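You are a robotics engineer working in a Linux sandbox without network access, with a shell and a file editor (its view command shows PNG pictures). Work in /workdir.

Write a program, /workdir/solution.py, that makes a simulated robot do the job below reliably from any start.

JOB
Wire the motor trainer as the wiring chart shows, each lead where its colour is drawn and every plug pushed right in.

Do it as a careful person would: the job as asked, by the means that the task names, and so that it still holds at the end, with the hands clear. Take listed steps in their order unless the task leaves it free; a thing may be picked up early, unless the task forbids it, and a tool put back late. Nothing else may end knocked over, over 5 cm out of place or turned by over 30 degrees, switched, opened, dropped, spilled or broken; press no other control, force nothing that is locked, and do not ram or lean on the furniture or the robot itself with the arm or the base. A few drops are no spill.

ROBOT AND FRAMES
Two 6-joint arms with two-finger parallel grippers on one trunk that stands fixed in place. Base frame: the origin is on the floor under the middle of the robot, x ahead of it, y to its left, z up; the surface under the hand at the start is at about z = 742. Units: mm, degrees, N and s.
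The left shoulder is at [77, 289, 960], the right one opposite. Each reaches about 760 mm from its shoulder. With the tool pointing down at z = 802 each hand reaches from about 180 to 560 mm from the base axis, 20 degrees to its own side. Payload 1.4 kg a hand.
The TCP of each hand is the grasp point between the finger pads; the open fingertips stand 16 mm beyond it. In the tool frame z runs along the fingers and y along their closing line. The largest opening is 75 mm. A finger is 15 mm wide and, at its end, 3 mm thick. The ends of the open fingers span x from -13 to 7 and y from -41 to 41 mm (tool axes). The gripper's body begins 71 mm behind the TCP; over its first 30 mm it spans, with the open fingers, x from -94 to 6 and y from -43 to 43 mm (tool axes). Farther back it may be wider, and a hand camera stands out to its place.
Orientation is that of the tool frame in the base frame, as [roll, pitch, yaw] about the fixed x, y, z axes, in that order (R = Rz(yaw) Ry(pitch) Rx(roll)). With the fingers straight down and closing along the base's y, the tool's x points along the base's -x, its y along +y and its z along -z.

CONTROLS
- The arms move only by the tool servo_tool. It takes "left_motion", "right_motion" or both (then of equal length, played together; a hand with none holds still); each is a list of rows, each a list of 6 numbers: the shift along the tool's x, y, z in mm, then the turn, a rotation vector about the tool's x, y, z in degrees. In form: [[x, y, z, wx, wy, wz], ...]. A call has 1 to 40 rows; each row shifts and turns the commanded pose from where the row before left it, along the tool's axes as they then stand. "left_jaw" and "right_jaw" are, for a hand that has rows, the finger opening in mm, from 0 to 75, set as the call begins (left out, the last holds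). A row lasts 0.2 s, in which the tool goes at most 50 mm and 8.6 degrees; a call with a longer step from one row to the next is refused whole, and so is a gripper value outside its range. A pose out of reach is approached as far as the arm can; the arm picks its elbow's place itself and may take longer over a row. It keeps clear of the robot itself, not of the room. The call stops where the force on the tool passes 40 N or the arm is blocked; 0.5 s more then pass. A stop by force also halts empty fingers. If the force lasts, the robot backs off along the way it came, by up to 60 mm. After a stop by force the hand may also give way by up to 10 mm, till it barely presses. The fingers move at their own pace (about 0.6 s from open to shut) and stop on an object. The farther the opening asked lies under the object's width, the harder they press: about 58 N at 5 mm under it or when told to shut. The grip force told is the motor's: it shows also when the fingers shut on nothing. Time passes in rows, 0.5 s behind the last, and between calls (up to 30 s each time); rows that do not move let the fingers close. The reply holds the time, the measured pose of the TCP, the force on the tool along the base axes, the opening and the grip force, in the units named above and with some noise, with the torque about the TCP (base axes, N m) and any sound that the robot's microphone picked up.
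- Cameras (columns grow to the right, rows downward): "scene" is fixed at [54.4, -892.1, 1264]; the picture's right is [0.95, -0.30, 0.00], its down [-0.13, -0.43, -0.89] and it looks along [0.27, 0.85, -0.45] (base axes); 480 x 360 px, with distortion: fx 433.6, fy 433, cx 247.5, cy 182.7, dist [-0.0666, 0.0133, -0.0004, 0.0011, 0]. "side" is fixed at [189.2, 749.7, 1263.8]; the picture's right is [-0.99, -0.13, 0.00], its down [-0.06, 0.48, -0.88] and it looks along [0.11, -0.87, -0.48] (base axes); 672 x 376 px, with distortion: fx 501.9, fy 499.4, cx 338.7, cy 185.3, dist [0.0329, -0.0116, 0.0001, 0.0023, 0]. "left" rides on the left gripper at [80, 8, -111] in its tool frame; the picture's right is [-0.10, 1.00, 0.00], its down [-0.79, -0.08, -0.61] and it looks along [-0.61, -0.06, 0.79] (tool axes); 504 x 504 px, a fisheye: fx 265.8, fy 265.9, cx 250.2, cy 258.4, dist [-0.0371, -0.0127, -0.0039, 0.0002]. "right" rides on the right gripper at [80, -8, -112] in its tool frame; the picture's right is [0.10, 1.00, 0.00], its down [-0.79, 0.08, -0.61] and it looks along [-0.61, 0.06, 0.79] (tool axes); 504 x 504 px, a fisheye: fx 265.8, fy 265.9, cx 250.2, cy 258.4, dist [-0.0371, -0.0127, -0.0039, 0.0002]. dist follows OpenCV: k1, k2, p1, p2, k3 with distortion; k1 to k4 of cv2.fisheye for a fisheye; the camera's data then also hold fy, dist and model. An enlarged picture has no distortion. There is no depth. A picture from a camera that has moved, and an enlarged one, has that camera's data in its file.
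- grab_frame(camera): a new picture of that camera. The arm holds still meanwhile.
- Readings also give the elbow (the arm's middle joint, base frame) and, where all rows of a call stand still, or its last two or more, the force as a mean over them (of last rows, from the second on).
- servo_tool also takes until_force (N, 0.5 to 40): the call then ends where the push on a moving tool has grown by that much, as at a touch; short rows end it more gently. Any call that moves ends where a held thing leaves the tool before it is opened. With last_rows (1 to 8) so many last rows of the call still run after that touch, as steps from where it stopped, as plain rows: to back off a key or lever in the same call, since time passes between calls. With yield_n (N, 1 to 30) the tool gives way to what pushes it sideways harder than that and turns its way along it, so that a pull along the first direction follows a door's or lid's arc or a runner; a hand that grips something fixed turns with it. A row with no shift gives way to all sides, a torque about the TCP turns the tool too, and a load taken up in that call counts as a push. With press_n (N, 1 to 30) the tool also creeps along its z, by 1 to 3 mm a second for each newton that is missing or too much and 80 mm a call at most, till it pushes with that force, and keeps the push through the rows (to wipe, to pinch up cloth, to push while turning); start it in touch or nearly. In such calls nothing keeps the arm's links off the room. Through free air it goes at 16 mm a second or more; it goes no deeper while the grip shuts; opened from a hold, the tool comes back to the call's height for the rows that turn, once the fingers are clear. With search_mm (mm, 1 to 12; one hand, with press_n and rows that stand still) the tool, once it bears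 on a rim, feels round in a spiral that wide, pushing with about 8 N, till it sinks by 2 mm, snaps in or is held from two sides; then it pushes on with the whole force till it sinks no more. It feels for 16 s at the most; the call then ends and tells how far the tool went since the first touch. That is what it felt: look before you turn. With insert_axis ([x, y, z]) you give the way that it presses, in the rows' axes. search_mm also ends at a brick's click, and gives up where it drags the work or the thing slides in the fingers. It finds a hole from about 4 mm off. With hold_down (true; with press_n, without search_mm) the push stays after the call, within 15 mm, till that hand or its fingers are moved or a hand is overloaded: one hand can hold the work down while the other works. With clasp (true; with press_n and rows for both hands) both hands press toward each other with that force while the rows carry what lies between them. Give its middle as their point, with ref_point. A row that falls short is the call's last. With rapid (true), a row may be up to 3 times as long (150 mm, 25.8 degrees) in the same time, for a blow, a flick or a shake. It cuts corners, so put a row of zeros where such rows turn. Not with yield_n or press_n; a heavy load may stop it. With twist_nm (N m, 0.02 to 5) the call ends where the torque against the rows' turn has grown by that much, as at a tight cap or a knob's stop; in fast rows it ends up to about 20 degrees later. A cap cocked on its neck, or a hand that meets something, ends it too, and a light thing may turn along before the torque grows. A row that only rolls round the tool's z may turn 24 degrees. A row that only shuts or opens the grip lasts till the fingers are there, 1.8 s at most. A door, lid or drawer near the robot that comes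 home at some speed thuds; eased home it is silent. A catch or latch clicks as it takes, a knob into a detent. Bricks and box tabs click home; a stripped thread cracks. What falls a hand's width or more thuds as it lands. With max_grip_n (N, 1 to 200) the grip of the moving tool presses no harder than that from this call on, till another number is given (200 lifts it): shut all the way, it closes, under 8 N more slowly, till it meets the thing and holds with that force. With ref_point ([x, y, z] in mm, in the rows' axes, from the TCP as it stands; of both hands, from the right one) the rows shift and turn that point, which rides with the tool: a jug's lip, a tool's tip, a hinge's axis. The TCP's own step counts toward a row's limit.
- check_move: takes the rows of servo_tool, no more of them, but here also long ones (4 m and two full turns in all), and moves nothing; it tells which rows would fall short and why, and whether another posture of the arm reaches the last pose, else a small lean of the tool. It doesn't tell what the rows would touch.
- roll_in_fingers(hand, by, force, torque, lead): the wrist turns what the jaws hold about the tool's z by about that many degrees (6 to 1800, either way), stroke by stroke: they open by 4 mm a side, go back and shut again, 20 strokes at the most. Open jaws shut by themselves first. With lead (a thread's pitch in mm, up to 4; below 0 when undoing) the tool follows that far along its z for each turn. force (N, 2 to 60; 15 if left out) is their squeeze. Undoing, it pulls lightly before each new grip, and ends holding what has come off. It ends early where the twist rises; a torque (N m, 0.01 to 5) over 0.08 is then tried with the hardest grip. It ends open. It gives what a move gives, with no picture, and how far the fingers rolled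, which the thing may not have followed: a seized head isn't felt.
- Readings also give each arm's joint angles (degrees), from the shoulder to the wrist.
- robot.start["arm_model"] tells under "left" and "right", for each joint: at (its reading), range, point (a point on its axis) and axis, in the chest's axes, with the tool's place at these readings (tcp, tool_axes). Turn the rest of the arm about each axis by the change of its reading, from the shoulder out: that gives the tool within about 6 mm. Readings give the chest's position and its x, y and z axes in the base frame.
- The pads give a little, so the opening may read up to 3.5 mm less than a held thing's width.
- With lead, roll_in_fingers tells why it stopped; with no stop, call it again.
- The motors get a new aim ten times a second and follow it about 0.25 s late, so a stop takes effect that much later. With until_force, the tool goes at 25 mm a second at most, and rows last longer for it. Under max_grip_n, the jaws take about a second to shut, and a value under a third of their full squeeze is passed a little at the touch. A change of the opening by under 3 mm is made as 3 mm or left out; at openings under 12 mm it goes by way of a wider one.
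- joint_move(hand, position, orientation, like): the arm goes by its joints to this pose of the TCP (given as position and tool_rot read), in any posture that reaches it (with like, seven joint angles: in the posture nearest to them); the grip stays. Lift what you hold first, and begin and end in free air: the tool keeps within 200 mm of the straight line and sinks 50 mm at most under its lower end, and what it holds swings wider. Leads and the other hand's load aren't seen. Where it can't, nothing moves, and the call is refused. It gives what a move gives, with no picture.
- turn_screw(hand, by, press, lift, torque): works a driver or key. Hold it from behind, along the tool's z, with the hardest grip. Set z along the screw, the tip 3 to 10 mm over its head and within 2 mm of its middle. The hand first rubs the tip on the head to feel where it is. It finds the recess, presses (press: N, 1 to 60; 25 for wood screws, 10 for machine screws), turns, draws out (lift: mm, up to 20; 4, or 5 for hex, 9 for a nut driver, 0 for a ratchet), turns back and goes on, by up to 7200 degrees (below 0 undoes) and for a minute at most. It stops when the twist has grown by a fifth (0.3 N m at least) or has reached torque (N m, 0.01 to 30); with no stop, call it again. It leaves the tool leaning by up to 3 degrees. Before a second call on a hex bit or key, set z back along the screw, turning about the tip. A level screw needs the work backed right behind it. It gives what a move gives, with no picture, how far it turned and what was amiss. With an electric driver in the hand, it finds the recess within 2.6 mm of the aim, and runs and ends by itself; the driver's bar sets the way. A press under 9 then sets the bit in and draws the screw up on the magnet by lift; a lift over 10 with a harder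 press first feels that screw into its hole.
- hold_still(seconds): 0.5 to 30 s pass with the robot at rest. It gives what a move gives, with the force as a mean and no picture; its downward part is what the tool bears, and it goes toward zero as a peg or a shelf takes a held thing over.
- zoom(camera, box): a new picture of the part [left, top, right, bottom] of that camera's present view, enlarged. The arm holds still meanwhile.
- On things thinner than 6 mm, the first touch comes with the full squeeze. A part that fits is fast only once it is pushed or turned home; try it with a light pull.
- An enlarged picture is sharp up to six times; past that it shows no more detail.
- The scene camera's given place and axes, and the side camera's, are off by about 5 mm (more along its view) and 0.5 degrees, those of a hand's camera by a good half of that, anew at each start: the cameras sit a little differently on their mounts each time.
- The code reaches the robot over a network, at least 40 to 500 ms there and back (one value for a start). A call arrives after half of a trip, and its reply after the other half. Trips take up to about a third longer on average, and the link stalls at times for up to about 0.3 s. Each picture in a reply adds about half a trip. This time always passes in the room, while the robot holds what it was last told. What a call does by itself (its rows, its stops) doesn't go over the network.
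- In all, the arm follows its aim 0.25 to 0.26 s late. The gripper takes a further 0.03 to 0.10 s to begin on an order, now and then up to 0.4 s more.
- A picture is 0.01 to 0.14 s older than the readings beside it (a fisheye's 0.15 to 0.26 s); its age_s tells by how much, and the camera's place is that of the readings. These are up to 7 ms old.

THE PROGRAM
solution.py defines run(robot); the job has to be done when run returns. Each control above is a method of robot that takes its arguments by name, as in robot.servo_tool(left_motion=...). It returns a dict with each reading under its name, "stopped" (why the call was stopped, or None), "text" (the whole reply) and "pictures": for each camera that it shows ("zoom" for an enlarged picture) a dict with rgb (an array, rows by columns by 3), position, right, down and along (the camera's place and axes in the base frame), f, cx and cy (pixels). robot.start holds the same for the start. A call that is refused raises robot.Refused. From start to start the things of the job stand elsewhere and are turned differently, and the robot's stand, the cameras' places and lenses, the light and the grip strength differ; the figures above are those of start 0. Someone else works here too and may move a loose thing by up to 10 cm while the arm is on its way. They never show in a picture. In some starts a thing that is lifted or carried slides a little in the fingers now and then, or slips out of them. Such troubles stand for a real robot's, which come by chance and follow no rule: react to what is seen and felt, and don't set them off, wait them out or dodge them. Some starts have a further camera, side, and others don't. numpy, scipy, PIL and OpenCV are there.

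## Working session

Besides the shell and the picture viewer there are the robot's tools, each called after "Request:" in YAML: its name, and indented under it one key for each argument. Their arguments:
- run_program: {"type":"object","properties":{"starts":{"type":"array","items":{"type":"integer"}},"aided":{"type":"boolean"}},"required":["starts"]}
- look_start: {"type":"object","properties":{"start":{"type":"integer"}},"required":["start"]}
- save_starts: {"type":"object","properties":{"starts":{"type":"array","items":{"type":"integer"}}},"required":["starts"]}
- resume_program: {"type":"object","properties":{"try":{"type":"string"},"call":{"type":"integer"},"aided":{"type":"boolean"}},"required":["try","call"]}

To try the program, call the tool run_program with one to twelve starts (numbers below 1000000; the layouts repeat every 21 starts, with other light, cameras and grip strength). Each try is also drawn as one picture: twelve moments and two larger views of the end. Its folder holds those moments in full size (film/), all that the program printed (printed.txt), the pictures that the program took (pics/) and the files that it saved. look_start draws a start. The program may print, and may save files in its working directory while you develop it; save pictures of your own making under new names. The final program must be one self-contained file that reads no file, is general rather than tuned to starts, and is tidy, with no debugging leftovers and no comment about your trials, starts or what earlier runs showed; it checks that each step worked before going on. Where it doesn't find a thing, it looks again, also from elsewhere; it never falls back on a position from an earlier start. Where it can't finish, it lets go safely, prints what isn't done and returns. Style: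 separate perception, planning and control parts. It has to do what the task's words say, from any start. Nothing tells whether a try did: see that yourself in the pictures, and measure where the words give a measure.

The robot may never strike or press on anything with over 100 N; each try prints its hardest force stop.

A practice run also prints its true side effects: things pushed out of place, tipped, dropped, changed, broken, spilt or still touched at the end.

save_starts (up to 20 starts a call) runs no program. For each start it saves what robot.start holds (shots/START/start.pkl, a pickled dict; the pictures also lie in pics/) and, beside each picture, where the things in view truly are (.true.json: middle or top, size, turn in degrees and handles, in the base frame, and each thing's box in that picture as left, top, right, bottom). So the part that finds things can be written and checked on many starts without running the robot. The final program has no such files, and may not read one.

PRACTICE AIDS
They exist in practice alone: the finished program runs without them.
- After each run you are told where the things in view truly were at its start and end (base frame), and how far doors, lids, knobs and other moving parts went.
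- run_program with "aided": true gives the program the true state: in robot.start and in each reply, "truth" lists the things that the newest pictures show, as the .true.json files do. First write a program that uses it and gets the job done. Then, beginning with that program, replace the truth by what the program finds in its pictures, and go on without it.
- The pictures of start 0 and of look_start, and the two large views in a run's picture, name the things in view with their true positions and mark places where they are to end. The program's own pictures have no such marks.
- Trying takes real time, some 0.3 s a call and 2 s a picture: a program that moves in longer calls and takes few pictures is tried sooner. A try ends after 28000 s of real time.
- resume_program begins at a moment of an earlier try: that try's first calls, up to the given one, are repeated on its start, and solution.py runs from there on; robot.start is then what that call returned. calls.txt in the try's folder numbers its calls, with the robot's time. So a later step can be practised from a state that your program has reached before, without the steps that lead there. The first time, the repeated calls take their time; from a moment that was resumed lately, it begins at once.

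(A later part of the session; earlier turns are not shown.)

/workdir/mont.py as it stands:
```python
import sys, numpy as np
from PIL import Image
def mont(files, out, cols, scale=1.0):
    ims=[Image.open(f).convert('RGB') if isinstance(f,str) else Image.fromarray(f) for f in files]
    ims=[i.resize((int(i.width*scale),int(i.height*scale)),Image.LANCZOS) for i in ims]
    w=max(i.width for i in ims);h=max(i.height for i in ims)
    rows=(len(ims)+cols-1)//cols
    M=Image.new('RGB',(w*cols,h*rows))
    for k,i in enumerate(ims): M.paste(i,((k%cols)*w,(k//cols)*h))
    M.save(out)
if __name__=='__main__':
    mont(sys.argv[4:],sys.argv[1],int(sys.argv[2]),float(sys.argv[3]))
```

```bash
cd /workdir; cat src/h_room.py src/i_plans.py
```

```text
# ---------------------------------------------------------------------------------------------
# Planning: free space and paths
# ---------------------------------------------------------------------------------------------

# Balls that fill the hand, in the tool frame: x, y, z, radius. A finger's y counts from its pad.
FINGER_BALLS = np.array([[5, 1.5, 14, 2], [-3, 1.5, 14, 2], [-11, 3, 4, 3], [2, 5, -5, 5],
                         [-27, 5, -12, 5], [-42, 7, -27, 7], [-2, 10, -40, 10], [-57, 9, -42, 9]])
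BODY_BALLS = np.array([[x, y, z, r] for x, z, r in ((-85, -62, 10), (-84, -84, 10), (-4, -84, 10))
                       for y in (-33, 0, 33)]
                      + [[-44, -20, -92, 24], [-44, 20, -92, 24], [-44, 0, -130, 36],
                         [85, 0, -118, 22], [40, 0, -128, 15]], float)


def box_distance(points, low, high):
    beyond = np.maximum(np.asarray(low) - points, points - np.asarray(high))
    return norm(np.maximum(beyond, 0)) + np.minimum(beyond.max(-1), 0)


def blend(hand, start, goal, mm, degrees):
    """Poses along a straight leg, with the wrist's joints turning evenly."""
    q0, q1 = joints_for(hand, start), joints_for(hand, goal)
    shift = goal[:3, 3] - start[:3, 3]
    turn = max(np.abs(q1 - q0)[3:].max(), norm(rot_vector(start[:3, :3].T @ goal[:3, :3])))
    count = int(max(1, np.ceil(norm(shift) / mm), np.ceil(turn / degrees)))
    while True:
        poses = [pose(forward(hand, q0 + share * (q1 - q0))[:3, :3], start[:3, 3] + share * shift)
                 for share in np.arange(1, count) / count] + [goal]
        if all(norm(rot_vector(a[:3, :3].T @ b[:3, :3])) < 8.4 for a, b in zip([start] + poses, poses)):
            return poses
        count += 1 + count // 4


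class Room:
    """What the hands have to keep clear of."""

    MOUNT = ([-300, -470, 825], [165, 470, 900])
    MOTOR = ([78, -12, 0], [120, 72, 38])
    CHART = ([-214, -190, -100], [214, 165, 4])
    WALL_BEHIND_CHART = 42.0

    def __init__(self, calibration):
        self.calibration = calibration
        self.plugged = {}
        self.chart = None

    def chart_pose(self):
        """As measured, or else about where a chart behind the trainer would stand."""
        if self.chart is not None:
            return self.chart
        return pose(CHART_TURN, self.calibration.panel[:3, 3] + [165, -20, 135])

    def distance(self, points, may_touch=0.0):
        """From points to the nearest thing; may_touch is added for the table and the panel."""
        local = apply(inverse(self.calibration.panel), points)
        raised = local + np.multiply.outer(may_touch, UP)
        on_chart = apply(inverse(self.chart_pose()), points)
        distances = [raised[:, 2] + PANEL_Z - TABLE_Z,
                     box_distance(raised, [*-PANEL_HALF, -100], [*PANEL_HALF, 0]),
                     box_distance(local, *self.MOTOR), box_distance(points, *self.MOUNT),
                     box_distance(on_chart, *self.CHART),
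                     self.chart_pose()[0, 3] + self.WALL_BEHIND_CHART - points[:, 0]]
        for socket in self.plugged:
            distances.append(box_distance(local - SOCKETS[socket], [0, 0, 0], [0, 0, 40]) - 6)
        return np.min(distances, 0)

    def elbow_room(self, place):
        """How far a place on the table lies from the trainer, the chart, the wall and the robot."""
        local = apply(inverse(self.calibration.panel), place)
        chart = self.chart_pose()[:2, 3]
        return min(box_distance(local[:2], -PANEL_HALF, PANEL_HALF) + 30, place[0] - self.MOUNT[1][0],
                   box_distance(place[:2] - chart, [-35, self.CHART[0][0]], [99, self.CHART[1][0]]),
                   chart[0] + self.WALL_BEHIND_CHART - place[0])

    def clearance(self, hand, T, jaw):
        """How far the arm stays from everything; the fingertips may reach down to a surface."""
        _, joints, axes = chain(hand, joints_for(hand, T))
        finger = FINGER_BALLS + [0, jaw / 2, 0, 0]
        balls = np.vstack([finger, finger * [1, -1, 1, 1], BODY_BALLS])
        points = np.vstack([apply(T, balls[:, :3]), joints[3], joints[4], joints[2:4].mean(0),
                            joints[4] + 65 * HANDS[hand] * axes[4]])
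        radii = np.r_[balls[:, 3], 45, 42, 40, 42]
        may_touch = np.where(np.arange(len(points)) < 2 * len(finger), 12.0, 0.0)
        return (self.distance(points, may_touch) - radii).min()

    def reaches(self, hand, T, margin=3.0):
        return joint_margin(joints_for(hand, self.calibration.reading_for(hand, T))) > margin

    def slack(self, hand, poses, jaw):
        """The least of clearance and joint margin along a path through poses."""
        steps = [T for a, b in zip(poses, poses[1:]) for T in blend(hand, a, b, 25, 8)]
        return min(min(self.clearance(hand, T, jaw), joint_margin(joints_for(hand, T)) + 6)
                   for T in steps)

    def above(self, hand, T, height, jaw):
        """A pose over another at a height, drawn toward open space where it has to be."""
        lifted = shifted(T, UP * max(0.0, height - T[2, 3]))
        open_space = np.array([330.0, 0.6 * lifted[1, 3], lifted[2, 3]])
        options = [shifted(lifted, unit(open_space - lifted[:3, 3]) * d) for d in range(0, 141, 20)]
        return max(options, key=lambda T: min(self.clearance(hand, T, jaw), 25,
                                              joint_margin(joints_for(hand, T)) + 20))

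    def route(self, hand, start, goal, jaw, height):
        """Poses that lead from start to goal, crossing at a height or over it."""
        wanted = min(12.0, self.clearance(hand, start, jaw), self.clearance(hand, goal, jaw)) - 3
        routes = []
        for level in (height, height + 40, height + 90):
            poses = [self.above(hand, start, level, jaw), self.above(hand, goal, level, jaw), goal]
            middle = hand_pose(np.array([340.0, (start[1, 3] + goal[1, 3]) / 2, level + 20]), 0, 15)
            for way in (poses, [poses[0], middle, *poses[1:]]):
                routes.append((self.slack(hand, [start, *way], jaw), way))
                if routes[-1][0] > min(wanted, 7):
                    return way
        slack, way = max(routes, key=lambda route: route[0])
        note("  tight route", slack, wanted)  #dev
        return way if slack > min(wanted, 0) else None


def viewpoint(calibration, hand, target, facing, steepness, distance):
    """The pose from which the hand's camera sees a target clear of the fingers."""
    ahead = 12
    point = calibration.mount[hand][:3, 3] + distance * np.array([-sin(ahead), 0, cos(ahead)])
    return hand_pose(target, facing, steepness - ahead, 0, point)


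# ---------------------------------------------------------------------------------------------
# Planning: views, grasps, pivots and insertions
# ---------------------------------------------------------------------------------------------

GRASP_JAW, HOLD_JAW, RELEASE_JAW = 28.0, 12.0, 26.0
SPRING_BACK = 60.0   # of a plug that is turned against its cable and let go
LEAD_LENGTH = 310.0
LEAD_REACH = 250.0   # the farthest that a held plug is taken from its lead's other socket
PIVOT_DEPTH = 18.0   # of the pin's tip under the wall's top edge
PIVOT_SLANT = 18.0   # of the plug at the wall, with only its pin touching


def cheapest(options, is_possible):
    """The first possible plan of (cost, plan) pairs, by rising cost."""
    return next((plan for _, plan in sorted(options, key=lambda o: o[0]) if is_possible(plan)), None)


def outward(hand, place):
    return azimuth(place - shoulder(hand))


def plan_view(room, hand, target, facing=None, steepness=22, distance=280):
    """A pose that sees a target about as asked, or as near to that as the room allows."""
    facing = outward(hand, target) if facing is None else facing
    options = [(abs(turn) / 30 + abs(lean) / 10 + farther / 50,
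                viewpoint(room.calibration, hand, target, facing + turn, steepness + lean, distance + farther))
               for turn in (0, -30, 30, -60, 60, -90, 90) for lean in (0, -10, -20, -30, 10, 20, 30)
               for farther in (0, 40, 80)]
    return cheapest(options, lambda T: room.reaches(hand, T, 6) and room.clearance(hand, T, 75) > 22
                    and T[2, 3] > PANEL_Z + 70)


@dataclass
class Grasp:
    """swing is how the plug will be held; skew is how far the shutting fingers will turn it."""
    hover: np.ndarray
    pose: np.ndarray
    jaw: float
    swing: float
    skew: float
    cost: float


def facing_of(hand, T):
    """The way a hand faces, counted on without a break across the range of its wrist."""
    ahead = outward(hand, T[:3, 3])
    return ahead + wrap(azimuth(T[:3, 1]) - 90 - ahead)


def grasp_at(plug, backward, skew, tilt, spin):
    """Fingers across a lying plug, facing its pin or its cable; spin leans them sideways."""
    across = abs(sin(skew))
    R = rot_z(azimuth(plug[:3, 2]) + skew + 180 * backward) @ rot_x(spin) @ rot_y(180 - tilt)
    place = apply(plug, [0, 0, 1 - PINCH_BEHIND_MIDDLE + 10 * across]) + UP * 9 * abs(sin(spin))
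    T = pose(R, place - R @ PINCH)
    swing = tilt + (90 - pitch_of(plug)) * (1 if backward else -1)
    cost = (across * 5) ** 2 + (spin / 9) ** 2
    return Grasp(shifted(T, 35 * UP), T, GRASP_JAW + 22 * across, swing, skew, cost)


def can_grasp(room, hand, grasp):
    return all(room.reaches(hand, T) and room.clearance(hand, T, grasp.jaw) > 4
               for T in (grasp.pose, grasp.hover))


def plan_grasp(room, hand, plug):
    """A grasp from which the plug can be swung pin-down."""
    options = []
    for skew, tilt, spin in itertools.product(range(-48, 49, 8), range(42, -1, -6), range(-20, 21, 5)):
        if tilt + pitch_of(plug) > 29:
            grasp = grasp_at(plug, False, skew, tilt, spin)
            grasp.cost += (42 - tilt) / 8
            options.append((grasp.cost, grasp))
    return cheapest(options, lambda grasp: can_grasp(room, hand, grasp))


def crowding(room, T, camera, target):
    """A cost for standing plugs and their cables being near the hand or in its line of sight."""
    if not room.plugged:
        return 0.0
    local = inverse(room.calibration.panel) @ T
    posts = np.array([SOCKETS[s] + z * UP for s in room.plugged for z in (10, 30, 50, 70)])
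    eye, target = apply(local, camera[:3, 3]), apply(inverse(room.calibration.panel), target)
    sight = target + np.linspace(0, 0.8, 16)[:, None] * (eye - target)
    balls = np.vstack([FINGER_BALLS, BODY_BALLS])
    near = (norm(apply(local, balls[:, :3])[:, None] - posts) - balls[:, 3:]).min()
    return max(0.0, 22 - norm(sight[:, None] - posts).min()) / 4 + max(0.0, 32 - near) / 8


def seating_pose(room, socket, facing, plug):
    """The tool's pose that holds a plug upright and home in a socket."""
    home = apply(room.calibration.panel, standing_plug(socket)[:3, 3])
    return pose(rot_z(facing) @ rot_y(180), home) @ inverse(plug)


def can_seat(room, hand, socket, facing, plug):
    T = seating_pose(room, socket, facing, plug)
    return all(room.reaches(hand, U) and room.clearance(hand, U, RELEASE_JAW) > 5
               for U in (T, shifted(T, 45 * UP)))


def seating_options(room, hand, socket, plug, trail):
    """(cost, facing) pairs. The cable trails toward a place, and should not hide the plug."""
    place = apply(room.calibration.panel, SOCKETS[socket])
    for facing in outward(hand, place) + np.arange(-100, 101, 10):
        T = seating_pose(room, socket, facing, plug)
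        q = joints_for(hand, T)
        give = joint_give(hand, q, apply(plug, TIP), -25 * UP)
        aside = abs(wrap(facing - azimuth(place - trail)))
        yield (norm(give[3:]) / 6 + max(0, 15 - joint_margin(q)) / 3 + max(0, 15 - joint_margin(q + give)) / 3
               + crowding(room, T, room.calibration.mount[hand], place)
               + max(0, 45 - aside) / 12 + max(0, aside - 80) / 40), facing


def plan_facing(room, hand, socket, plug, trail, tried=()):
    """The best way to face while a held plug is seated, away from the ways already tried."""
    options = [(cost + sum(max(0, 30 - abs(facing - other)) / 5 for other in tried), facing)
               for cost, facing in seating_options(room, hand, socket, plug, trail)]
    return cheapest(options, lambda facing: can_seat(room, hand, socket, facing, plug))


def plan_swing(room, hand, socket, trail):
    """The swing with which a plug is best held for a socket, with some leeway if possible."""
    options = [(cost + abs(swing - 20) / 8 + (6 - leeway), (facing, swing, leeway))
               for swing in range(12, 41, 4) for leeway in (6, 3, 0)
               for cost, facing in seating_options(room, hand, socket, held_plug(swing), trail)]
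    plan = cheapest(options, lambda p: all(can_seat(room, hand, socket, p[0], held_plug(p[1] + off))
                                           for off in (-p[2], p[2] / 2)))
    return None if plan is None else plan[1]


@dataclass
class Pivot:
    """Poses that lead up to a wall, press the pin on it while the hand tilts, and back off."""
    inward: np.ndarray
    near: list
    along: list
    away: np.ndarray


def pivot_at(wall, facing, swing, wanted):
    lever = TIP[2] + PINCH_BEHIND_MIDDLE

    def at(slant, tilt, back=0.0):
        pinch = wall - heading(facing) * (lever * sin(slant) + 2 + back) + UP * lever * cos(slant)
        return hand_pose(pinch, facing, tilt, 0, PINCH)

    last = wanted + PIVOT_SLANT
    first = min(max(swing + 42, -12), last)
    slant = max(first - swing, PIVOT_SLANT)
    return Pivot(heading(facing), [shifted(at(slant, first, 18), 25 * UP), at(slant, first, 7)],
                 [at(PIVOT_SLANT, tilt) for tilt in np.linspace(first, last, 4)],
                 shifted(at(PIVOT_SLANT, last, 14), 12 * UP))


def plan_pivot(room, hand, start, swing, wanted, tether, goal):
    """The poses for a pivot at the handiest free stretch of the trainer's walls."""
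    panel, (half_x, half_y) = room.calibration.panel, PANEL_HALF
    sites = [([side * half_x, y], [-side, 0]) for side in (-1, 1) for y in range(-80, 81, 10)]
    sites += [([x, -half_y], [0, 1]) for x in range(-125, 126, 25)]
    options = []
    for (spot, inward), skew in itertools.product(sites, (0, -12, 12, -24, 24)):
        wall = apply(panel, [*spot, -PIVOT_DEPTH])
        if tether is None or norm(wall - tether) < LEAD_REACH - 30:
            facing = azimuth(panel[:3, :2] @ inward) + skew
            near = min([norm(SOCKETS[s, :2] - spot) for s in room.plugged], default=60)
            cost = ((norm(wall - start[:3, 3]) + norm(wall - goal)) / 60 + abs(skew) / 8 + max(0, 60 - near) / 8
                    + abs(wrap(facing - azimuth(start[:3, 1]) + 90)) / 45)
            options.append((cost, (wall, facing)))

    def is_possible(site):
        pivot = pivot_at(*site, swing, wanted)
        return all(room.reaches(hand, T, 6) and room.clearance(hand, T, HOLD_JAW) > 5
                   for T in (pivot.along[0], pivot.along[-1], *pivot.near, pivot.away))

    site = cheapest(options, is_possible)
    return None if site is None else pivot_at(*site, swing, wanted)


def laying_spots(room, hand, tether, others):
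    """(cost, place) pairs on the table beside the trainer, for a plug's middle."""
    panel = room.calibration.panel
    for x, y in itertools.product((215, 245, 275), range(-75, 76, 30)):
        place = apply(panel, [-HANDS[hand] * x, y, TABLE_Z + PLUG_RADIUS - PANEL_Z])
        if tether is None or norm(place - tether) < LEAD_REACH - 30:
            near = min([norm(other[:3, 3] - place) for other in others], default=70)
            cramped = max(0, 300 - place[0]) + max(0, place[0] - room.chart_pose()[0, 3] + 110)
            yield max(0, 70 - near) / 12 + cramped / 20 + abs(place[0] - 370) / 100 + x / 100, place


def laying_pose(plug, place, facing):
    """The tool's pose that sets a held plug down on the table, as flat as the hand can."""
    tilt = np.clip(swing_of(plug) + (90 if swing_of(plug) < 0 else -90), -22, 45)
    T = hand_pose(place, facing, tilt, 0, plug[:3, 3])
    lowest = min(apply(T @ plug, TIP)[2] - 2, *apply(T, [[7, 0, 16], [-5, 0, 16]])[:, 2])
    return shifted(T, (TABLE_Z + 1 - lowest) * UP)


def can_lay(room, hand, T):
    return room.reaches(hand, T, 4) and room.clearance(hand, T, GRASP_JAW) > 6


def handy_direction(room, hand):
    """The way in which a pin best points to be picked up: toward the trainer, a little away."""
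    return azimuth(HANDS[hand] * room.calibration.panel[:3, 0]) + 20 * HANDS[hand]


def plan_laying(room, hand, plug, tether, others):
    """The tool's pose that lays a held plug down where it is easy to take again."""
    options = []
    for (cost, place), turn in itertools.product(laying_spots(room, hand, tether, others), range(-110, 111, 20)):
        T = laying_pose(plug, place, outward(hand, place) + turn)
        options.append((cost + abs(wrap(azimuth((T @ plug)[:3, 2]) - handy_direction(room, hand))) / 30, T))
    return cheapest(options, lambda T: can_lay(room, hand, T))


def plan_turning(room, hand, plug, tether, others):
    """A grasp and a laying pose that leave an awkward plug handier, once its cable has sprung back."""
    options = []
    for backward, tilt in itertools.product((False, True), (40, 22, 5, -12)):
        grasps = [grasp_at(plug, backward, skew, tilt, spin)
                  for skew in range(-60, 61, 15) for spin in (0, -12, 12, -24, 24)]
        grasp = cheapest([(grasp.cost, grasp) for grasp in grasps], lambda grasp: can_grasp(room, hand, grasp))
        if grasp is None:
            continue
        relaxed = facing_of(hand, grasp.pose) - grasp.skew
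        for (cost, place), turn in itertools.product(laying_spots(room, hand, tether, others), range(-112, 113, 16)):
            facing = outward(hand, place) + turn
            pin = azimuth(plug[:3, 2]) + facing - relaxed - np.clip(facing - relaxed, -SPRING_BACK, SPRING_BACK)
            cost += grasp.cost / 4 + abs(wrap(pin - handy_direction(room, hand))) / 15
            options.append((cost, (grasp, laying_pose(held_plug(grasp.swing), place, facing))))
    return cheapest(options, lambda plan: can_lay(room, hand, plan[1]))


def plan_towing(room, hand, T, stuck):
    """Where to take a held plug so that it draws its lead's other plug out into the open."""
    panel, options = room.calibration.panel, []
    for x, y in itertools.product(range(200, 521, 40), range(-240, 121, 40)):
        place = apply(panel, [-HANDS[hand] * x, y, 40])
        if norm(stuck - place) > LEAD_LENGTH + 30:
            drawn = np.r_[(place + LEAD_LENGTH * unit(stuck - place))[:2], TABLE_Z + PLUG_RADIUS]
            options.append((-min(room.elbow_room(drawn), 90) + norm(place - T[:3, 3]) / 40, pose(T[:3, :3], place)))
    return cheapest(options, lambda T: room.reaches(hand, T, 4) and room.clearance(hand, T, HOLD_JAW) > 12)
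```

```bash
cd /workdir; cat src/m_arm.py src/n_skills.py
```

```text
# ---------------------------------------------------------------------------------------------
# Control: one arm
# ---------------------------------------------------------------------------------------------

class Setback(Exception):
    """A step didn't work out; the job looks again and goes on from what it then sees."""


class Arm:
    """Moves one arm by true poses and takes its pictures."""

    def __init__(self, robot, calibration, hand):
        self.robot, self.calibration, self.hand = robot, calibration, hand
        self.reply = robot.start
        self.command = read_pose(robot.start, hand)
        self.sightings = 0  # pictures in which the panel was made out
        self.greys = []

    @property
    def read(self):
        return read_pose(self.reply, self.hand)

    @property
    def pose(self):
        return self.calibration.true(self.hand, self.read)

    @property
    def gap(self):
        return self.reply[self.hand + "_finger_gap"]

    @property
    def squeeze(self):
        return self.reply[self.hand + "_finger_force"]

    @property
    def force(self):
        return np.array(self.reply.get(self.hand + "_mean force", self.reply[self.hand + "_force"]))

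    def play(self, commands, jaw=None, **options):
        """Commands a pose for each row; tells whether all of them were played."""
        if jaw is not None:
            options[self.hand + "_jaw"] = jaw
        for first in range(0, len(commands), 40):
            part = [self.command, *commands[first:first + 40]]
            rows = [pose_step(inverse(a) @ b).tolist() for a, b in zip(part, part[1:])]
            self.reply = self.robot.servo_tool(**{self.hand + "_motion": rows}, **options)
            self.command = self.read if self.reply["stopped"] else part[-1]
            if self.reply["stopped"]:
                note("STOP", self.hand, self.reply["stopped"], self.force)  #dev
                return False
        return True

    def go(self, *goals, mm=30, degrees=6, **options):
        legs = [self.command] + [self.calibration.reading_for(self.hand, goal) for goal in goals]
        commands = [T for a, b in zip(legs, legs[1:]) for T in blend(self.hand, a, b, mm, degrees)]
        if not self.play(commands, **options):
            raise Setback("the arm met something on its way")

    def descend(self, goal, point, heights):
        """Comes straight down over a goal, and works off the joints' friction on the way."""
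        for height in heights:
            wanted = self.calibration.reading_for(self.hand, shifted(goal, height * UP))
            error = apply(wanted, point) - apply(self.read, point)
            note("      desc", height, -error)  #dev
            step = shifted(self.command, error * [0.7, 0.7, 1])
            if norm(error) > 30 or not self.play(blend(self.hand, self.command, step, 6, 3)):
                raise Setback("the arm is held back")

    def grip(self, opening, force=None, rows=4):
        options = {} if force is None else {"max_grip_n": force}
        self.play([self.command] * rows, jaw=opening, **options)

    def picture(self):
        """A new picture; where it shows the panel, it also sharpens the calibration."""
        calibration = self.calibration
        picture = Picture(self.robot.grab_frame(camera=self.hand)["pictures"][self.hand])
        guess = inverse(calibration.panel) @ calibration.camera(self.hand, picture)
        seen = track_panel(picture, guess)
        if seen is None and self.sightings < 3:
            seen = track_panel(picture, search_panel(picture, guess))
        picture.fixed = seen is not None and calibration.update(self.hand, picture, *seen)
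        if picture.fixed:
            self.sightings += 1
            greys = socket_grey(picture, seen[0])
            note("  grey", len(greys), np.median(greys, 0) if len(greys) else None)  #dev
            if len(greys) >= 8 and len(self.greys) < 8:
                self.greys.append(np.median(greys, 0))
        if self.greys:
            picture.neutral = np.median(self.greys, 0)
        picture.pose = calibration.camera(self.hand, picture)
        if picture.fixed and np.sqrt(np.trace(seen[1][:3, :3])) < 0.8:
            picture.pose = calibration.panel @ seen[0]
        return picture

    def close_up(self, wide, place, radius):
        """An enlarged picture of a place that a picture just taken shows."""
        half = max(42, radius * wide.focal[0] / norm(place - wide.pose[:3, 3]))
        x, y = np.clip(wide.project(place), half, np.array(wide.rgb.shape[1::-1]) - half)
        box = [int(v) for v in (x - half, y - half, x + half, y + half)]
        picture = Picture(self.robot.zoom(camera=self.hand, box=box)["pictures"]["zoom"], wide.neutral)
        picture.pose = wide.pose @ inverse(wide.read) @ picture.read
        return picture


# ---------------------------------------------------------------------------------------------
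# Control: what a hand does with a plug
# ---------------------------------------------------------------------------------------------

FIRM_GRIP, LOOSE_GRIP = 200, 4
CROSSING_HEIGHT = PANEL_Z + 150
CARRYING_HEIGHT = PANEL_Z + 100


class Hand(Arm):
    """An arm that travels round things, and picks, pivots and seats plugs."""

    def __init__(self, robot, room, hand):
        super().__init__(robot, room.calibration, hand)
        self.room = room
        self.plug = None  # the held plug's pose in the tool frame

    def travel(self, goal, height=CROSSING_HEIGHT, **options):
        way = self.room.route(self.hand, self.pose, goal, max(self.gap, options.get("jaw", 0)), height)
        if way is None:
            raise Setback("there is no free way")
        self.go(*way, **options)

    def park(self):
        spot = hand_pose(np.array([270.0, 420.0 * HANDS[self.hand], 1000.0]), 0)
        if norm(self.pose[:3, 3] - spot[:3, 3]) > 40:
            self.travel(spot)

    def look(self, target, **view):
        T = plan_view(self.room, self.hand, target, **view)
        if T is None:
            return None
        self.travel(T, min(CROSSING_HEIGHT, T[2, 3] + 30), jaw=75)
        return self.picture()

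    def check_hold(self):
        if not 8.5 < self.gap < 15:
            raise Setback("the plug isn't between the fingers")

    def pick(self, grasp, plug, colour, force):
        """Takes a lying plug, after a last look that it is still there."""
        self.travel(grasp.hover, jaw=grasp.jaw)
        close = self.close_up(self.picture(), plug[:3, 3], 35)
        fit = fit_plug([close], plug, colour, [2, 3, 1.5, 5, 4], reaches=(4, 2.5, 1.5, 0.8, 0.5))
        note("  hover", pose_step(inverse(plug) @ fit.plug), fit.body, presence(close, plug, colour))  #dev
        if fit.body < 0.55 and presence(close, plug, colour) < 0.2:
            raise Setback("the plug isn't where it was seen")
        T = shifted(grasp.pose, (fit.plug[:3, 3] - plug[:3, 3]) * (fit.body >= 0.55))
        self.go(shifted(T, 14 * UP), mm=10)
        self.descend(T, PINCH, (8, 3, -2))
        note("  down", apply(self.pose, PINCH) - apply(T, PINCH), self.force)  #dev
        for _ in range(3):
            self.grip(0, force, rows=10)
            note("  shut", apply(self.pose, PINCH) - apply(T, PINCH), self.gap, self.squeeze)  #dev
            if self.gap < 13.3 and self.squeeze < force + 5:
                break
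            self.play([shifted(self.command, 3 * UP * (self.gap >= 13.3))] * 4, jaw=min(self.gap + 7, 75))
        self.grip(0, rows=1)
        self.plug = held_plug(grasp.swing)
        self.go(shifted(T, 45 * UP), mm=12)
        self.check_hold()

    def sighted_pose(self):
        """The tool's true pose as a new picture shows it, and that picture."""
        wide = self.picture()
        return wide.pose @ inverse(self.calibration.mount[self.hand]), wide

    def pivot(self, wanted, tether, goal):
        """Swings the held plug pin-down against a wall of the trainer, in a loose grip."""
        plan = plan_pivot(self.room, self.hand, self.pose, swing_of(self.plug), wanted + 3, tether, goal)
        if plan is None:
            raise Setback("no wall is in reach")
        crosses = self.room.distance(np.linspace(self.pose[:3, 3], plan.near[0][:3, 3], 12)).min() < 25
        self.travel(plan.near[0], CARRYING_HEIGHT if crosses else plan.near[0][2, 3], mm=20)
        self.go(plan.near[1], mm=10)
        note("  loose", self.gap, self.squeeze)  #dev
        self.check_hold()
        push = 1.2
        for stage in plan.along:
            for _ in range(3):
                self.press(stage, push * plan.inward)
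                lag = (apply(stage, PINCH) - apply(self.pose, PINCH)) @ plan.inward
                note("    push", push, "lag", lag, pose_step(inverse(stage) @ self.pose), self.force)  #dev
                push = np.clip(push + 0.18 * lag, 0, 4.5 if lag < 6 else 7)
                if lag < 3:
                    break
        self.grip(0, FIRM_GRIP)
        self.go(plan.away, mm=8)
        self.plug = held_plug(wanted - np.clip(1.6 * lag, -15, 60))
        self.check_hold()
        if lag > 9:
            raise Setback("the plug doesn't swing in the fingers")

    def lay_down(self, T):
        self.travel(shifted(T, 25 * UP), CARRYING_HEIGHT - 20, mm=20)
        self.go(T, mm=6)
        self.let_go()

    def tow(self, stuck):
        """Draws the other plug of the held lead away from a place."""
        T = plan_towing(self.room, self.hand, self.pose, stuck)
        note("  TOW", stuck, None if T is None else T[:3, 3])  #dev
        if T is not None:
            self.travel(T, T[2, 3], mm=15)

    def let_go(self):
        self.grip(RELEASE_JAW, rows=3)
        self.plug = None
        self.go(self.room.above(self.hand, self.pose, self.pose[2, 3] + 45, RELEASE_JAW), mm=12)

    def press(self, goal, force):
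        """Commands the joints so far past a goal that the plug's tip pushes with a force."""
        read = self.calibration.reading_for(self.hand, goal)
        q = joints_for(self.hand, read)
        q = q + joint_give(self.hand, q, apply(self.plug, TIP), read[:3, :3] @ goal[:3, :3].T @ force)
        commands = blend(self.hand, self.command, forward(self.hand, q), 4, 3)
        return self.play(commands + commands[-1:])

    def present(self, socket, colour, trail, tried):
        """Brings the held plug over its socket, measures how it sits, and gives the way to face.

        Where the picture leaves a doubt, another is taken against another background.
        """
        context(socket=socket, colour=colour, hand=self.hand, calibration=self.calibration)  #dev
        pictures, tried = [], list(tried)
        for enough in (0.8, 0.7, 0.55):
            facing = plan_facing(self.room, self.hand, socket, self.plug, trail, tried)
            if facing is None:
                raise Setback("the socket is out of reach")
            T = shifted(seating_pose(self.room, socket, facing, self.plug), (PIN_LENGTH + 18) * UP)
            self.travel(T, T[2, 3] if pictures else CARRYING_HEIGHT, mm=20)
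            self.check_hold()
            tool, wide = self.sighted_pose()
            pictures.append(self.close_up(wide, apply(tool @ self.plug, [0, 0, 12]), 30).in_frame(tool))
            dump("held", pictures[-1], tool, self.plug)  #dev
            plug, sure = find_held_plug(pictures, colour)
            note("  holds", swing_of(plug), "for", swing_of(self.plug), "facing", facing, apply(inverse(plug), PINCH), "sure", sure)  #dev
            if sure < enough:
                tried.append(facing)
                continue
            self.plug = plug
            if can_seat(self.room, self.hand, socket, facing, plug):
                return facing
        raise Setback("the plug can't be made out in the fingers")

    def find_socket(self, socket, facing):
        """Feels for the socket with the pin; gives the pose that has the tip at its mouth."""
        for ahead in (0, 0, 1.2, -1.2):
            self.check_hold()
            mouth = shifted(seating_pose(self.room, socket, facing, self.plug),
                            ahead * heading(facing) + PIN_LENGTH * UP)
            self.go(shifted(mouth, 13 * UP), mm=8, degrees=3)
            tool, _ = self.sighted_pose()
            note("  line", ahead, pose_step(inverse(self.pose) @ tool))  #dev
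            mouth = mouth @ inverse(tool) @ self.pose
            self.descend(mouth, apply(self.plug, TIP), (8, 5, 2.5, 0, -3.5))
            self.press(shifted(mouth, -7 * UP), -4 * UP)
            if self.depth(mouth) > 2.5:
                self.press(shifted(mouth, -14 * UP), -10 * UP)
                if self.depth(mouth) > 6.5:
                    return mouth
            tool, wide = self.sighted_pose()  #dev
            note("  MISSED", apply(inverse(self.calibration.panel) @ tool @ self.plug, TIP) - SOCKETS[socket])  #dev
            dump("miss", self.close_up(wide, apply(tool @ self.plug, [0, 0, 14]), 28).in_frame(tool), tool, self.plug)  #dev
            self.go(shifted(mouth, 8 * UP), mm=6)
        return None

    def depth(self, mouth):
        """How far the plug's tip is under the panel."""
        tip = apply(self.plug, TIP)
        note("    tip", apply(self.pose, tip) - apply(mouth, tip), self.force, self.reply.get("heard"))  #dev
        return (apply(mouth, tip) - apply(self.pose, tip))[2]

    def push_home(self, mouth):
        """Pushes harder and harder; tells whether the plug was heard to snap in."""
        snapped = False
        for force in (16, 22, 26, 30, 34):
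            played = self.press(shifted(mouth, -PIN_LENGTH * UP), -force * UP)
            self.depth(mouth)  #dev
            if snapped or not played:
                break
            snapped = "snap" in str(self.reply.get("heard"))
        self.press(self.pose, 0 * UP)
        tool, wide = self.sighted_pose()  #dev
        dump("home", self.close_up(wide, apply(tool @ self.plug, [0, 0, 14]), 28).in_frame(tool), tool, self.plug)  #dev
        return snapped

    def take_standing(self, socket, rise, trail):
        """Grips a plug that stands in a socket; gives the pose that has its tip at the mouth."""
        swing = plan_swing(self.room, self.hand, socket, trail)
        facing = None if swing is None else plan_facing(self.room, self.hand, socket, held_plug(swing), trail)
        if facing is None:
            raise Setback("the socket is out of reach")
        home = seating_pose(self.room, socket, facing, held_plug(swing))
        self.travel(shifted(home, (rise + 32) * UP), CARRYING_HEIGHT, jaw=RELEASE_JAW)
        tool, _ = self.sighted_pose()
        home = home @ inverse(tool) @ self.pose
        self.descend(home, PINCH, rise + np.array([22, 12, 5, 0]))
        self.grip(0, FIRM_GRIP, rows=5)
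        self.plug = held_plug(swing)
        self.check_hold()
        return shifted(home, PIN_LENGTH * UP)

    def inspect(self, wide, socket, colour):
        """From a picture just taken: how far a plug stands out, or None, and whether it shows at all."""
        place = apply(self.calibration.panel, SOCKETS[socket] + 17 * UP)
        close = self.close_up(wide, place, 30).in_frame(self.calibration.panel)
        dump("rise", close, socket, colour)  #dev
        return measure_rise(close, socket, colour), presence(close, standing_plug(socket, 3), colour) > 0.4
```

```bash
cd /workdir; cat src/z_job.py; cat dev/harness.py; cat sm lg pt build.py
```

```text
# ---------------------------------------------------------------------------------------------
# The job
# ---------------------------------------------------------------------------------------------

HOME_TOLERANCE = 1.5  # of a plug's measured rise


class Job:
    """Surveys the bench, reads the chart and wires lead after lead."""

    def __init__(self, robot):
        self.calibration = Calibration(robot.start)
        self.room = Room(self.calibration)
        self.hands = {name: Hand(robot, self.room, name) for name in HANDS}
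        self.wiring = None
        self.loose = {colour: [] for colour in PLUG_TINTS}

    def use(self, name):
        """A hand to work with, the other one being out of the way."""
        for other in self.hands.values():
            if other.hand != name:
                other.park()
        return self.hands[name]

    # Survey

    def survey(self):
        for hand in self.hands.values():
            hand.go(hand_pose(np.array([270.0, 420.0 * HANDS[hand.hand], 1000.0]), 0), jaw=75)
        for name in HANDS:
            self.calibrate(self.use(name))
            if self.wiring is None:
                self.study_chart(self.hands[name])
        if self.wiring is None:
            raise Setback("the chart can't be read")

    def calibrate(self, hand):
        """Finds the panel, and views it from several sides to learn how the hand truly stands."""
        side = HANDS[hand.hand]
        for x, y in ((430, 30), (380, 60), (480, 0), (400, -30), (350, 90), (500, 90)):
            if not hand.sightings:
                hand.go(viewpoint(self.calibration, hand.hand, np.array([x, y * side, PANEL_Z]), -25 * side, 42, 340))
                hand.picture()
        if not hand.sightings:
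            raise Setback("the trainer isn't in view")
        pictures = []
        for turn, steepness, x in ((0, 30, 30), (-55, 22, 70), (-50, 50, 40), (45, 35, 30)):
            target = apply(self.calibration.panel, [-x * side, -20, 0])
            pictures.append(hand.look(target, facing=outward(hand.hand, target) + turn * side,
                                      steepness=steepness, distance=240))
        pictures = [picture for picture in pictures if picture is not None]
        if pictures:
            self.calibration.move_mount(hand.hand, measure_mount(pictures, self.calibration.mount[hand.hand]))

    def study_chart(self, hand):
        for facing, distance in ((-15, 330), (10, 380), (-30, 360)):
            picture = hand.look(self.room.chart_pose()[:3, 3], facing=facing * HANDS[hand.hand],
                                steepness=68, distance=distance)
            reading = picture and read_chart(picture, self.room.chart_pose())
            if reading:
                self.wiring, self.room.chart = reading
                return

    # Finding loose plugs

    def scan(self, picture, colour, around):
        """The loose plugs of a colour that a picture shows on the table."""
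        panel = self.calibration.panel
        corners = np.array(list(itertools.product((-1, 1), (-1, 1), (0, 1))))
        hidden = [apply(panel, corners * [*(PANEL_HALF + 2), -50])]
        hidden += [apply(panel, SOCKETS[s] + corners * [9, 9, 45]) for s in self.room.plugged]
        hidden.append(np.array(list(itertools.product(*np.transpose(Room.MOUNT)))))
        around = np.r_[around[:2], TABLE_Z + PLUG_RADIUS]
        found = find_lying_plugs(picture, colour, around, 220, hidden)
        note("  scan", colour, [(round(score, 2), plug[:2, 3].round(), round(azimuth(plug[:3, 2]))) for score, plug in found])  #dev
        return [plug for score, plug in found if score > 0.65][:3]

    def places_to_search(self, colour):
        panel = self.calibration.panel
        places = [plug[:3, 3] for plug in self.loose[colour][:1]]
        sockets = SOCKETS[self.wiring[colour]]
        first = -1 if sockets[:, 0].mean() < -30 else 1
        spots = [(side * 260, y) for side in (first, -first) for y in (-20, 130, -130)]
        spots[3:3] = [(first * 90, 150), (first * 90, -150)]
        spots += [(-first * 90, 150), (-first * 90, -150), (first * 400, 0), (-first * 400, 0)]
        return places + [apply(panel, [x, y, TABLE_Z + PLUG_RADIUS - PANEL_Z]) for x, y in spots]

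    def find_plugs(self, colour):
        """Looks round for the loose plugs of a colour; gives them and the hand on their side."""
        for place in self.places_to_search(colour):
            hand = self.use("left" if place[1] > self.calibration.panel[1, 3] else "right")
            picture = hand.look(place)
            if picture is None:
                continue
            for other in self.loose:
                if other != colour and self.open_sockets(other):
                    self.loose[other] = self.scan(picture, other, place) or self.loose[other]
            fits = [refine_lying_plug(hand.close_up(picture, plug[:3, 3], 40), plug, colour)
                    for plug in self.scan(picture, colour, place)]
            note("  plugs", colour, [(f.plug[:3, 3].round(), round(azimuth(f.plug[:3, 2])), round(pitch_of(f.plug)), round(f.body, 2)) for f in fits])  #dev
            self.loose[colour] = [fit.plug for fit in fits if fit.body > 0.4]
            if self.loose[colour]:
                return hand, self.loose[colour]
        raise Setback(f"no loose {colour} plug is in sight")

    # Wiring

    def open_sockets(self, colour):
        return [socket for socket in self.wiring[colour] if socket not in self.room.plugged]

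    def tether(self, colour):
        """Where a lead is held by its other plug, if it is."""
        held = [socket for socket in self.wiring[colour] if socket in self.room.plugged]
        return apply(self.calibration.panel, SOCKETS[held[0]]) if held else None

    def others(self, colour):
        return [plug for other, plugs in self.loose.items() if other != colour for plug in plugs]

    def plug_in(self, colour):
        """Takes one loose plug of a colour to the nearer of its open sockets."""
        hand, plugs = self.find_plugs(colour)
        grasps = [(plan_grasp(self.room, hand.hand, plug), plug) for plug in plugs]
        stuck = [plug[:3, 3] for grasp, plug in grasps if grasp is None]
        if len(stuck) == len(plugs):
            self.turn_round(hand, plugs, colour)
            return
        grasp, plug = min((pair for pair in grasps if pair[0]),
                          key=lambda pair: pair[0].cost + min(self.room.elbow_room(pair[1][:3, 3]), 110) / 6)
        note("  grasp", plug[:3, 3], "skew", grasp.skew, "swing", grasp.swing, "cost", grasp.cost)  #dev
        socket = max(self.open_sockets(colour), key=lambda s: -HANDS[hand.hand] * SOCKETS[s, 0])
        trail = plug[:3, 3] - 60 * plug[:3, 2]
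        swing = plan_swing(self.room, hand.hand, socket, trail)
        if swing is None:
            raise Setback("the socket is out of reach")
        hand.pick(grasp, plug, colour, LOOSE_GRIP)
        checkpoint(self, "picked", colour)  #dev
        if stuck and self.tether(colour) is None:
            hand.tow(stuck[0])
        hand.pivot(swing, self.tether(colour), apply(self.calibration.panel, SOCKETS[socket]))
        self.seat(hand, socket, colour, trail)

    def turn_round(self, hand, plugs, colour):
        """Lays one of some awkwardly lying plugs down anew."""
        for plug in plugs:
            plan = plan_turning(self.room, hand.hand, plug, self.tether(colour), self.others(colour))
            if plan:
                note("  TURN", plan[0].skew, plan[0].swing, facing_of(hand.hand, plan[0].pose), "to", plan[1][:3, 3], facing_of(hand.hand, plan[1]))  #dev
                hand.pick(plan[0], plug, colour, FIRM_GRIP)
                hand.lay_down(plan[1])
                return
        raise Setback(f"the {colour} plug can't be reached")

    def seat(self, hand, socket, colour, trail):
        """Puts the held plug into a socket, and sees to it that it is right in."""
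        tried, mouth = [], None
        while mouth is None:
            if len(tried) == 2:
                raise Setback("the pin doesn't find its socket")
            tried.append(hand.present(socket, colour, trail, tried))
            checkpoint(self, "present", colour, socket)  #dev
            mouth = hand.find_socket(socket, tried[-1])
        self.drive_home(hand, mouth, socket, colour, trail)

    def drive_home(self, hand, mouth, socket, colour, trail):
        """Pushes a plug in and lets go; takes hold of it anew for as long as it stands out."""
        for _ in range(3):
            snapped = hand.push_home(mouth)
            hand.let_go()
            rise, shows = hand.inspect(hand.picture(), socket, colour)
            note("  SEATED", colour, socket, "snap", snapped, "rise", rise, shows)  #dev
            if snapped if rise is None else rise < HOME_TOLERANCE:
                self.room.plugged[socket] = colour
                self.loose[colour] = self.loose[colour] if self.open_sockets(colour) else []
                return
            mouth = hand.take_standing(socket, 4.0 if rise is None else rise, trail)
        raise Setback("the plug doesn't go home")

    def push_again(self, socket, colour, rise):
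        hand = self.use("left" if SOCKETS[socket, 0] < 0 else "right")
        trail = apply(self.calibration.panel, [-300 * HANDS[hand.hand], 0, 0])
        self.drive_home(hand, hand.take_standing(socket, rise, trail), socket, colour, trail)

    def recover(self, colour):
        """Lays down whatever a hand still holds."""
        for hand in self.hands.values():
            if hand.plug is not None:
                hand.grip(0, FIRM_GRIP, rows=2)
                T = plan_laying(self.room, hand.hand, hand.plug, self.tether(colour), self.others(colour))
                hand.let_go() if T is None or hand.gap < 3 else hand.lay_down(T)

    def attempt(self, step, colour, *arguments):
        try:
            step(*arguments)
        except Setback as setback:
            note("SETBACK", setback)  #dev
            self.recover(colour)

    def review(self):
        """Looks at every plug again; gives the rise of those not seen home, or None for one that is gone."""
        doubts = {socket: [] for socket in self.room.plugged}
        for name, turn in (("right", 0), ("left", 0), ("left", -60), ("right", -60), ("right", 40), ("left", 40)):
            sockets = [socket for socket in doubts if SOCKETS[socket, 0] * HANDS[name] < 0]
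            if not sockets:
                continue
            hand, target = self.use(name), apply(self.calibration.panel, SOCKETS[sockets].mean(0))
            wide = hand.look(target, facing=outward(name, target) + turn * HANDS[name], steepness=42, distance=260)
            for socket in sockets if wide and wide.fixed else []:
                rise, shows = hand.inspect(wide, socket, self.room.plugged[socket])
                doubts[socket].append((rise, shows))
                if rise is not None and rise < HOME_TOLERANCE:
                    del doubts[socket]
        note("  REVIEW", doubts)  #dev
        faults = {}
        for socket, views in doubts.items():
            rises = [rise for rise, _ in views if rise is not None]
            if rises or (views and not any(shows for _, shows in views)):
                faults[socket] = min(rises, default=None)
        return faults

    def wire(self):
        for _ in range(3):
            for colour in self.wiring:
                for _ in range(6):
                    if self.open_sockets(colour):
                        checkpoint(self, "plug", colour)  #dev
                        self.attempt(self.plug_in, colour, colour)
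            checkpoint(self, "review")  #dev
            for socket, rise in self.review().items():
                colour = self.room.plugged.pop(socket)
                if rise is not None:
                    self.attempt(self.push_again, colour, socket, colour, rise)
            if len(self.room.plugged) == len(SOCKETS):
                break
        for hand in self.hands.values():
            hand.park()


def run(robot):
    job = Job(robot)
    job.survey()
    job.wire()
import sys,pickle,json,os,traceback,time,glob
sys.path.insert(0,'/workdir/dev'); sys.path.insert(0,'/workdir')
import prog
from prog import *
from PIL import Image
np.set_printoptions(precision=1,suppress=True,linewidth=220,legacy='1.25')
class Wrap:
    def __init__(s,rb,n=0): s.rb=rb; s.n=n; s.start=rb.start; s.Refused=rb.Refused; s.last=rb.start; s.truth=None
    def __getattr__(s,k):
        def f(**kw):
            r=getattr(s.rb,k)(**kw); s.n+=1
            if 'clock' in r: s.last=r
            if r.get('truth'): s.truth=r['truth']
            if r.get('heard') and 'snap' not in str(r['heard']): prog.note('HEARD',r['heard'])
            return r
        return f
class Pk(pickle.Pickler):
    def persistent_id(s,o): return 'R' if isinstance(o,Wrap) else None
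def go(robot,resume=None,then=None,limit=None):
    R=Wrap(robot); f=open('log.txt','w'); os.makedirs('fits',exist_ok=True); os.makedirs('ck',exist_ok=True); cnt=[0]; last={}
    def note(*a): print('%4d'%R.n,*[round(float(x),2) if isinstance(x,float) else x for x in a],file=f,flush=True)
    def show(kind,*a):
        if kind!='fit': return
        pics,plug,edges,found=a; p=pics[0]; im=np.clip(p.rgb,0,255).astype(np.uint8).copy(); pts=edges[0][0]
        for u,ok in zip(p.project(apply(plug,pts)),found): cv2.circle(im,tuple(np.int32(u*16)),14,(0,255,255) if ok else (255,0,255),-1,8,4)
        k=last[R.n]=last.get(R.n,-1)+1; Image.fromarray(im).save('fits/%04d_%d.jpg'%(R.n,k),quality=88)
        if k==0:
            q=copy.copy(p); q.rgb=p.rgb.astype(np.uint8); pickle.dump((q,plug),open('fits/%04d.pkl'%R.n,'wb'))
    ctx={}
    def dump(tag,p,*a):
        q=copy.copy(p); q.rgb=p.rgb.astype(np.uint8); c=dict(ctx); cal=c.pop('calibration',None)
        pickle.dump(dict(c,tag=tag,pic=q,a=a,panel=cal and cal.panel,truth=R.truth),open('fits/d%04d_%s.pkl'%(R.n,tag),'wb'))
    prog.dump=dump; prog.context=lambda **k:ctx.update(k)
    class Done(Exception): pass
    def checkpoint(job,tag,*a):
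        note('==',tag,*a,'t=%.0f'%R.last['clock'],dict(job.room.plugged)); Pk(open('ck/%04d.pkl'%R.n,'wb')).dump(job)
        if tag=='plug':
            cnt[0]+=1
            if limit and cnt[0]>limit: raise Done
    prog.note,prog.show,prog.checkpoint=note,show,checkpoint; t0=time.time()
    try:
        if resume:
            u=pickle.Unpickler(open(resume,'rb')); u.persistent_load=lambda i:R; job=u.load(); R.n=int(os.path.basename(resume)[:4])
            then(job,R) if then else job.wire()
        else: prog.run(R)
    except Done: pass
    except Exception: traceback.print_exc(file=f); print('ERR')
    note('END real %.0f cpu %.0f'%(time.time()-t0,time.process_time())); f.flush()
#!/bin/bash
# sm RUN : digest of each start of a run
for d in /workdir/runs/$1*; do echo "## $(basename $d)"; ./lg $(basename $d)'' | sed 's/{[0-9]*: .red.*//' | awk '
/== plug/{printf "%s%s@%s ", (n++?"| ":""), substr($4,1,3), $1; next}
/SEATED/{printf "S%s%s(%s) ",$4,($6=="True"?"":"!nosnap"),$8; next}
/ holds /{printf "h%d%s ",$3,($NF<0.8?"?":""); next}
/MISSED/{printf "M "; next}
/TURN/{printf "TURN "; next}
/TOW/{printf "TOW "; next}
/SETBACK|STOP|HEARD|REVIEW|END|Error|tight|File|SLIP/{printf "\n   <%s> ",substr($0,1,150); next}
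END{print ""}'; done
#!/bin/bash
# lg RUN [from] [to]
d=/workdir/runs/$1; [ -d $d ] || d=$(ls -d $d* | head -1); grep -vE " (track|fix|chi|grey) " $d/log.txt | awk -v a=${2:-0} -v b=${3:-99999} '($1+0>=a && $1+0<=b) || $1+0==0' | sed 's/array//g; s/  */ /g; s/\[ /[/g' | cut -c1-190
#!/usr/bin/env python3
# pt RUN: panel estimate where it changes, and rejected fixes
import sys,re,glob,numpy as np
d=sorted(glob.glob('/workdir/runs/%s*'%sys.argv[1]))[0]; last=None; out=[]; rej=[]
for l in open(d+'/log.txt'):
    if ' chi ' in l:
        n=int(l.split()[0]); chi=float(l.split()[2]); v=np.array(re.findall(r'-?[\d.]+',l.split('[')[1]),float)
        if chi>150: rej.append(n)
        elif chi>40: out.append('(%d chi%d)'%(n,chi))
        if chi<=150 and (last is None or abs(v-last).max()>3): out.append('%d:%s'%(n,v.round().astype(int).tolist())); last=v
print(' '.join(out)); print('rejected',rej[:25])
import glob,sys,re
src=''.join(open(f).read() for f in sorted(glob.glob('/workdir/src/[a-z]_*.py')))
open('/workdir/dev/prog.py','w').write(src+'\n\ndef note(*a): pass\ndef show(*a,**k): pass\ndef checkpoint(*a): pass\ndef dump(*a): pass\ndef context(**k): pass\n')
final=''.join(l for l in src.splitlines(True) if not l.rstrip().endswith('#dev'))
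open('/workdir/dev/final.py','w').write(final)
```

```bash
cd /workdir; ls runs | tail -12; cat pic.py; cat dev/u.py; ls runs/024*/ | head -40; ls runs/024_*31*/pics | head -12; du -sh runs; df -h . | tail -1
```

```text
017_start33
017_start9
018_start0
019_start0
020_start0
021_start0
022_start0
023_start0
024_start21
024_start26
024_start31
024_start54
import sys,glob,os
from mont import mont
def files(run):
    d=sorted(glob.glob('/workdir/runs/%s*'%run))[0]
    calls=[int(l.split()[0]) for l in open(d+'/calls.txt') if l.split()[0].isdigit() and ('grab_frame' in l or 'zoom' in l)]
    P=sorted([f for f in glob.glob(d+'/pics/*.png') if int(os.path.basename(f).split('_')[0])>0],key=lambda f:int(os.path.basename(f).split('_')[0]))
    n=min(len(calls),len(P)); return dict(zip(calls[-n:],P[-n:]))
if __name__=='__main__':
    F=files(sys.argv[1]); from PIL import Image; import numpy as np
    ims=[]
    for c in sys.argv[4:]:
        k=max(x for x in F if x<=int(c)); im=Image.open(F[k]).convert('RGB'); s=int(sys.argv[3]); ims.append(np.array(im.resize((s,s*im.height//im.width),Image.LANCZOS)))
    mont(ims,'/workdir/v/a.png',int(sys.argv[2]))
import sys,pickle,glob,json,os
sys.path.insert(0,'/workdir/dev'); sys.path.insert(0,'/workdir')
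from prog import *
import prog
from mont import mont
from PIL import Image
np.set_printoptions(precision=2,suppress=True,linewidth=170)
def loadD(f):
    c,D=pickle.load(open(f,'rb'))
    for p in D.values(): p.rgb=p.rgb.astype(np.float32)
    return c,D
def u8(a): return np.clip(np.nan_to_num(a),0,255).astype(np.uint8)
def ck(run,n):
    import harness
    u=pickle.Unpickler(open(glob.glob('/workdir/runs/%s*/ck/%04d.pkl'%(run,n))[0],'rb')); u.persistent_load=lambda i:None; return u.load()
runs/024_start21/:
calls.txt
ck
film
film.png
fits
log.txt
pics
printed.txt
solution.py

runs/024_start26/:
calls.txt
ck
film
film.png
fits
log.txt
pics
printed.txt
solution.py

runs/024_start31/:
calls.txt
ck
film
film.png
fits
log.txt
pics
printed.txt
solution.py

runs/024_start54/:
calls.txt
ck
film
film.png
fits
log.txt
000_left.json
000_left.png
000_right.json
000_right.png
000_scene.json
000_scene.png
000_side.json
000_side.png
005_left.json
005_left.png
008_left.json
008_left.png
2.1G	runs
/dev/vda        252G  3.6G   78G   5% /
```

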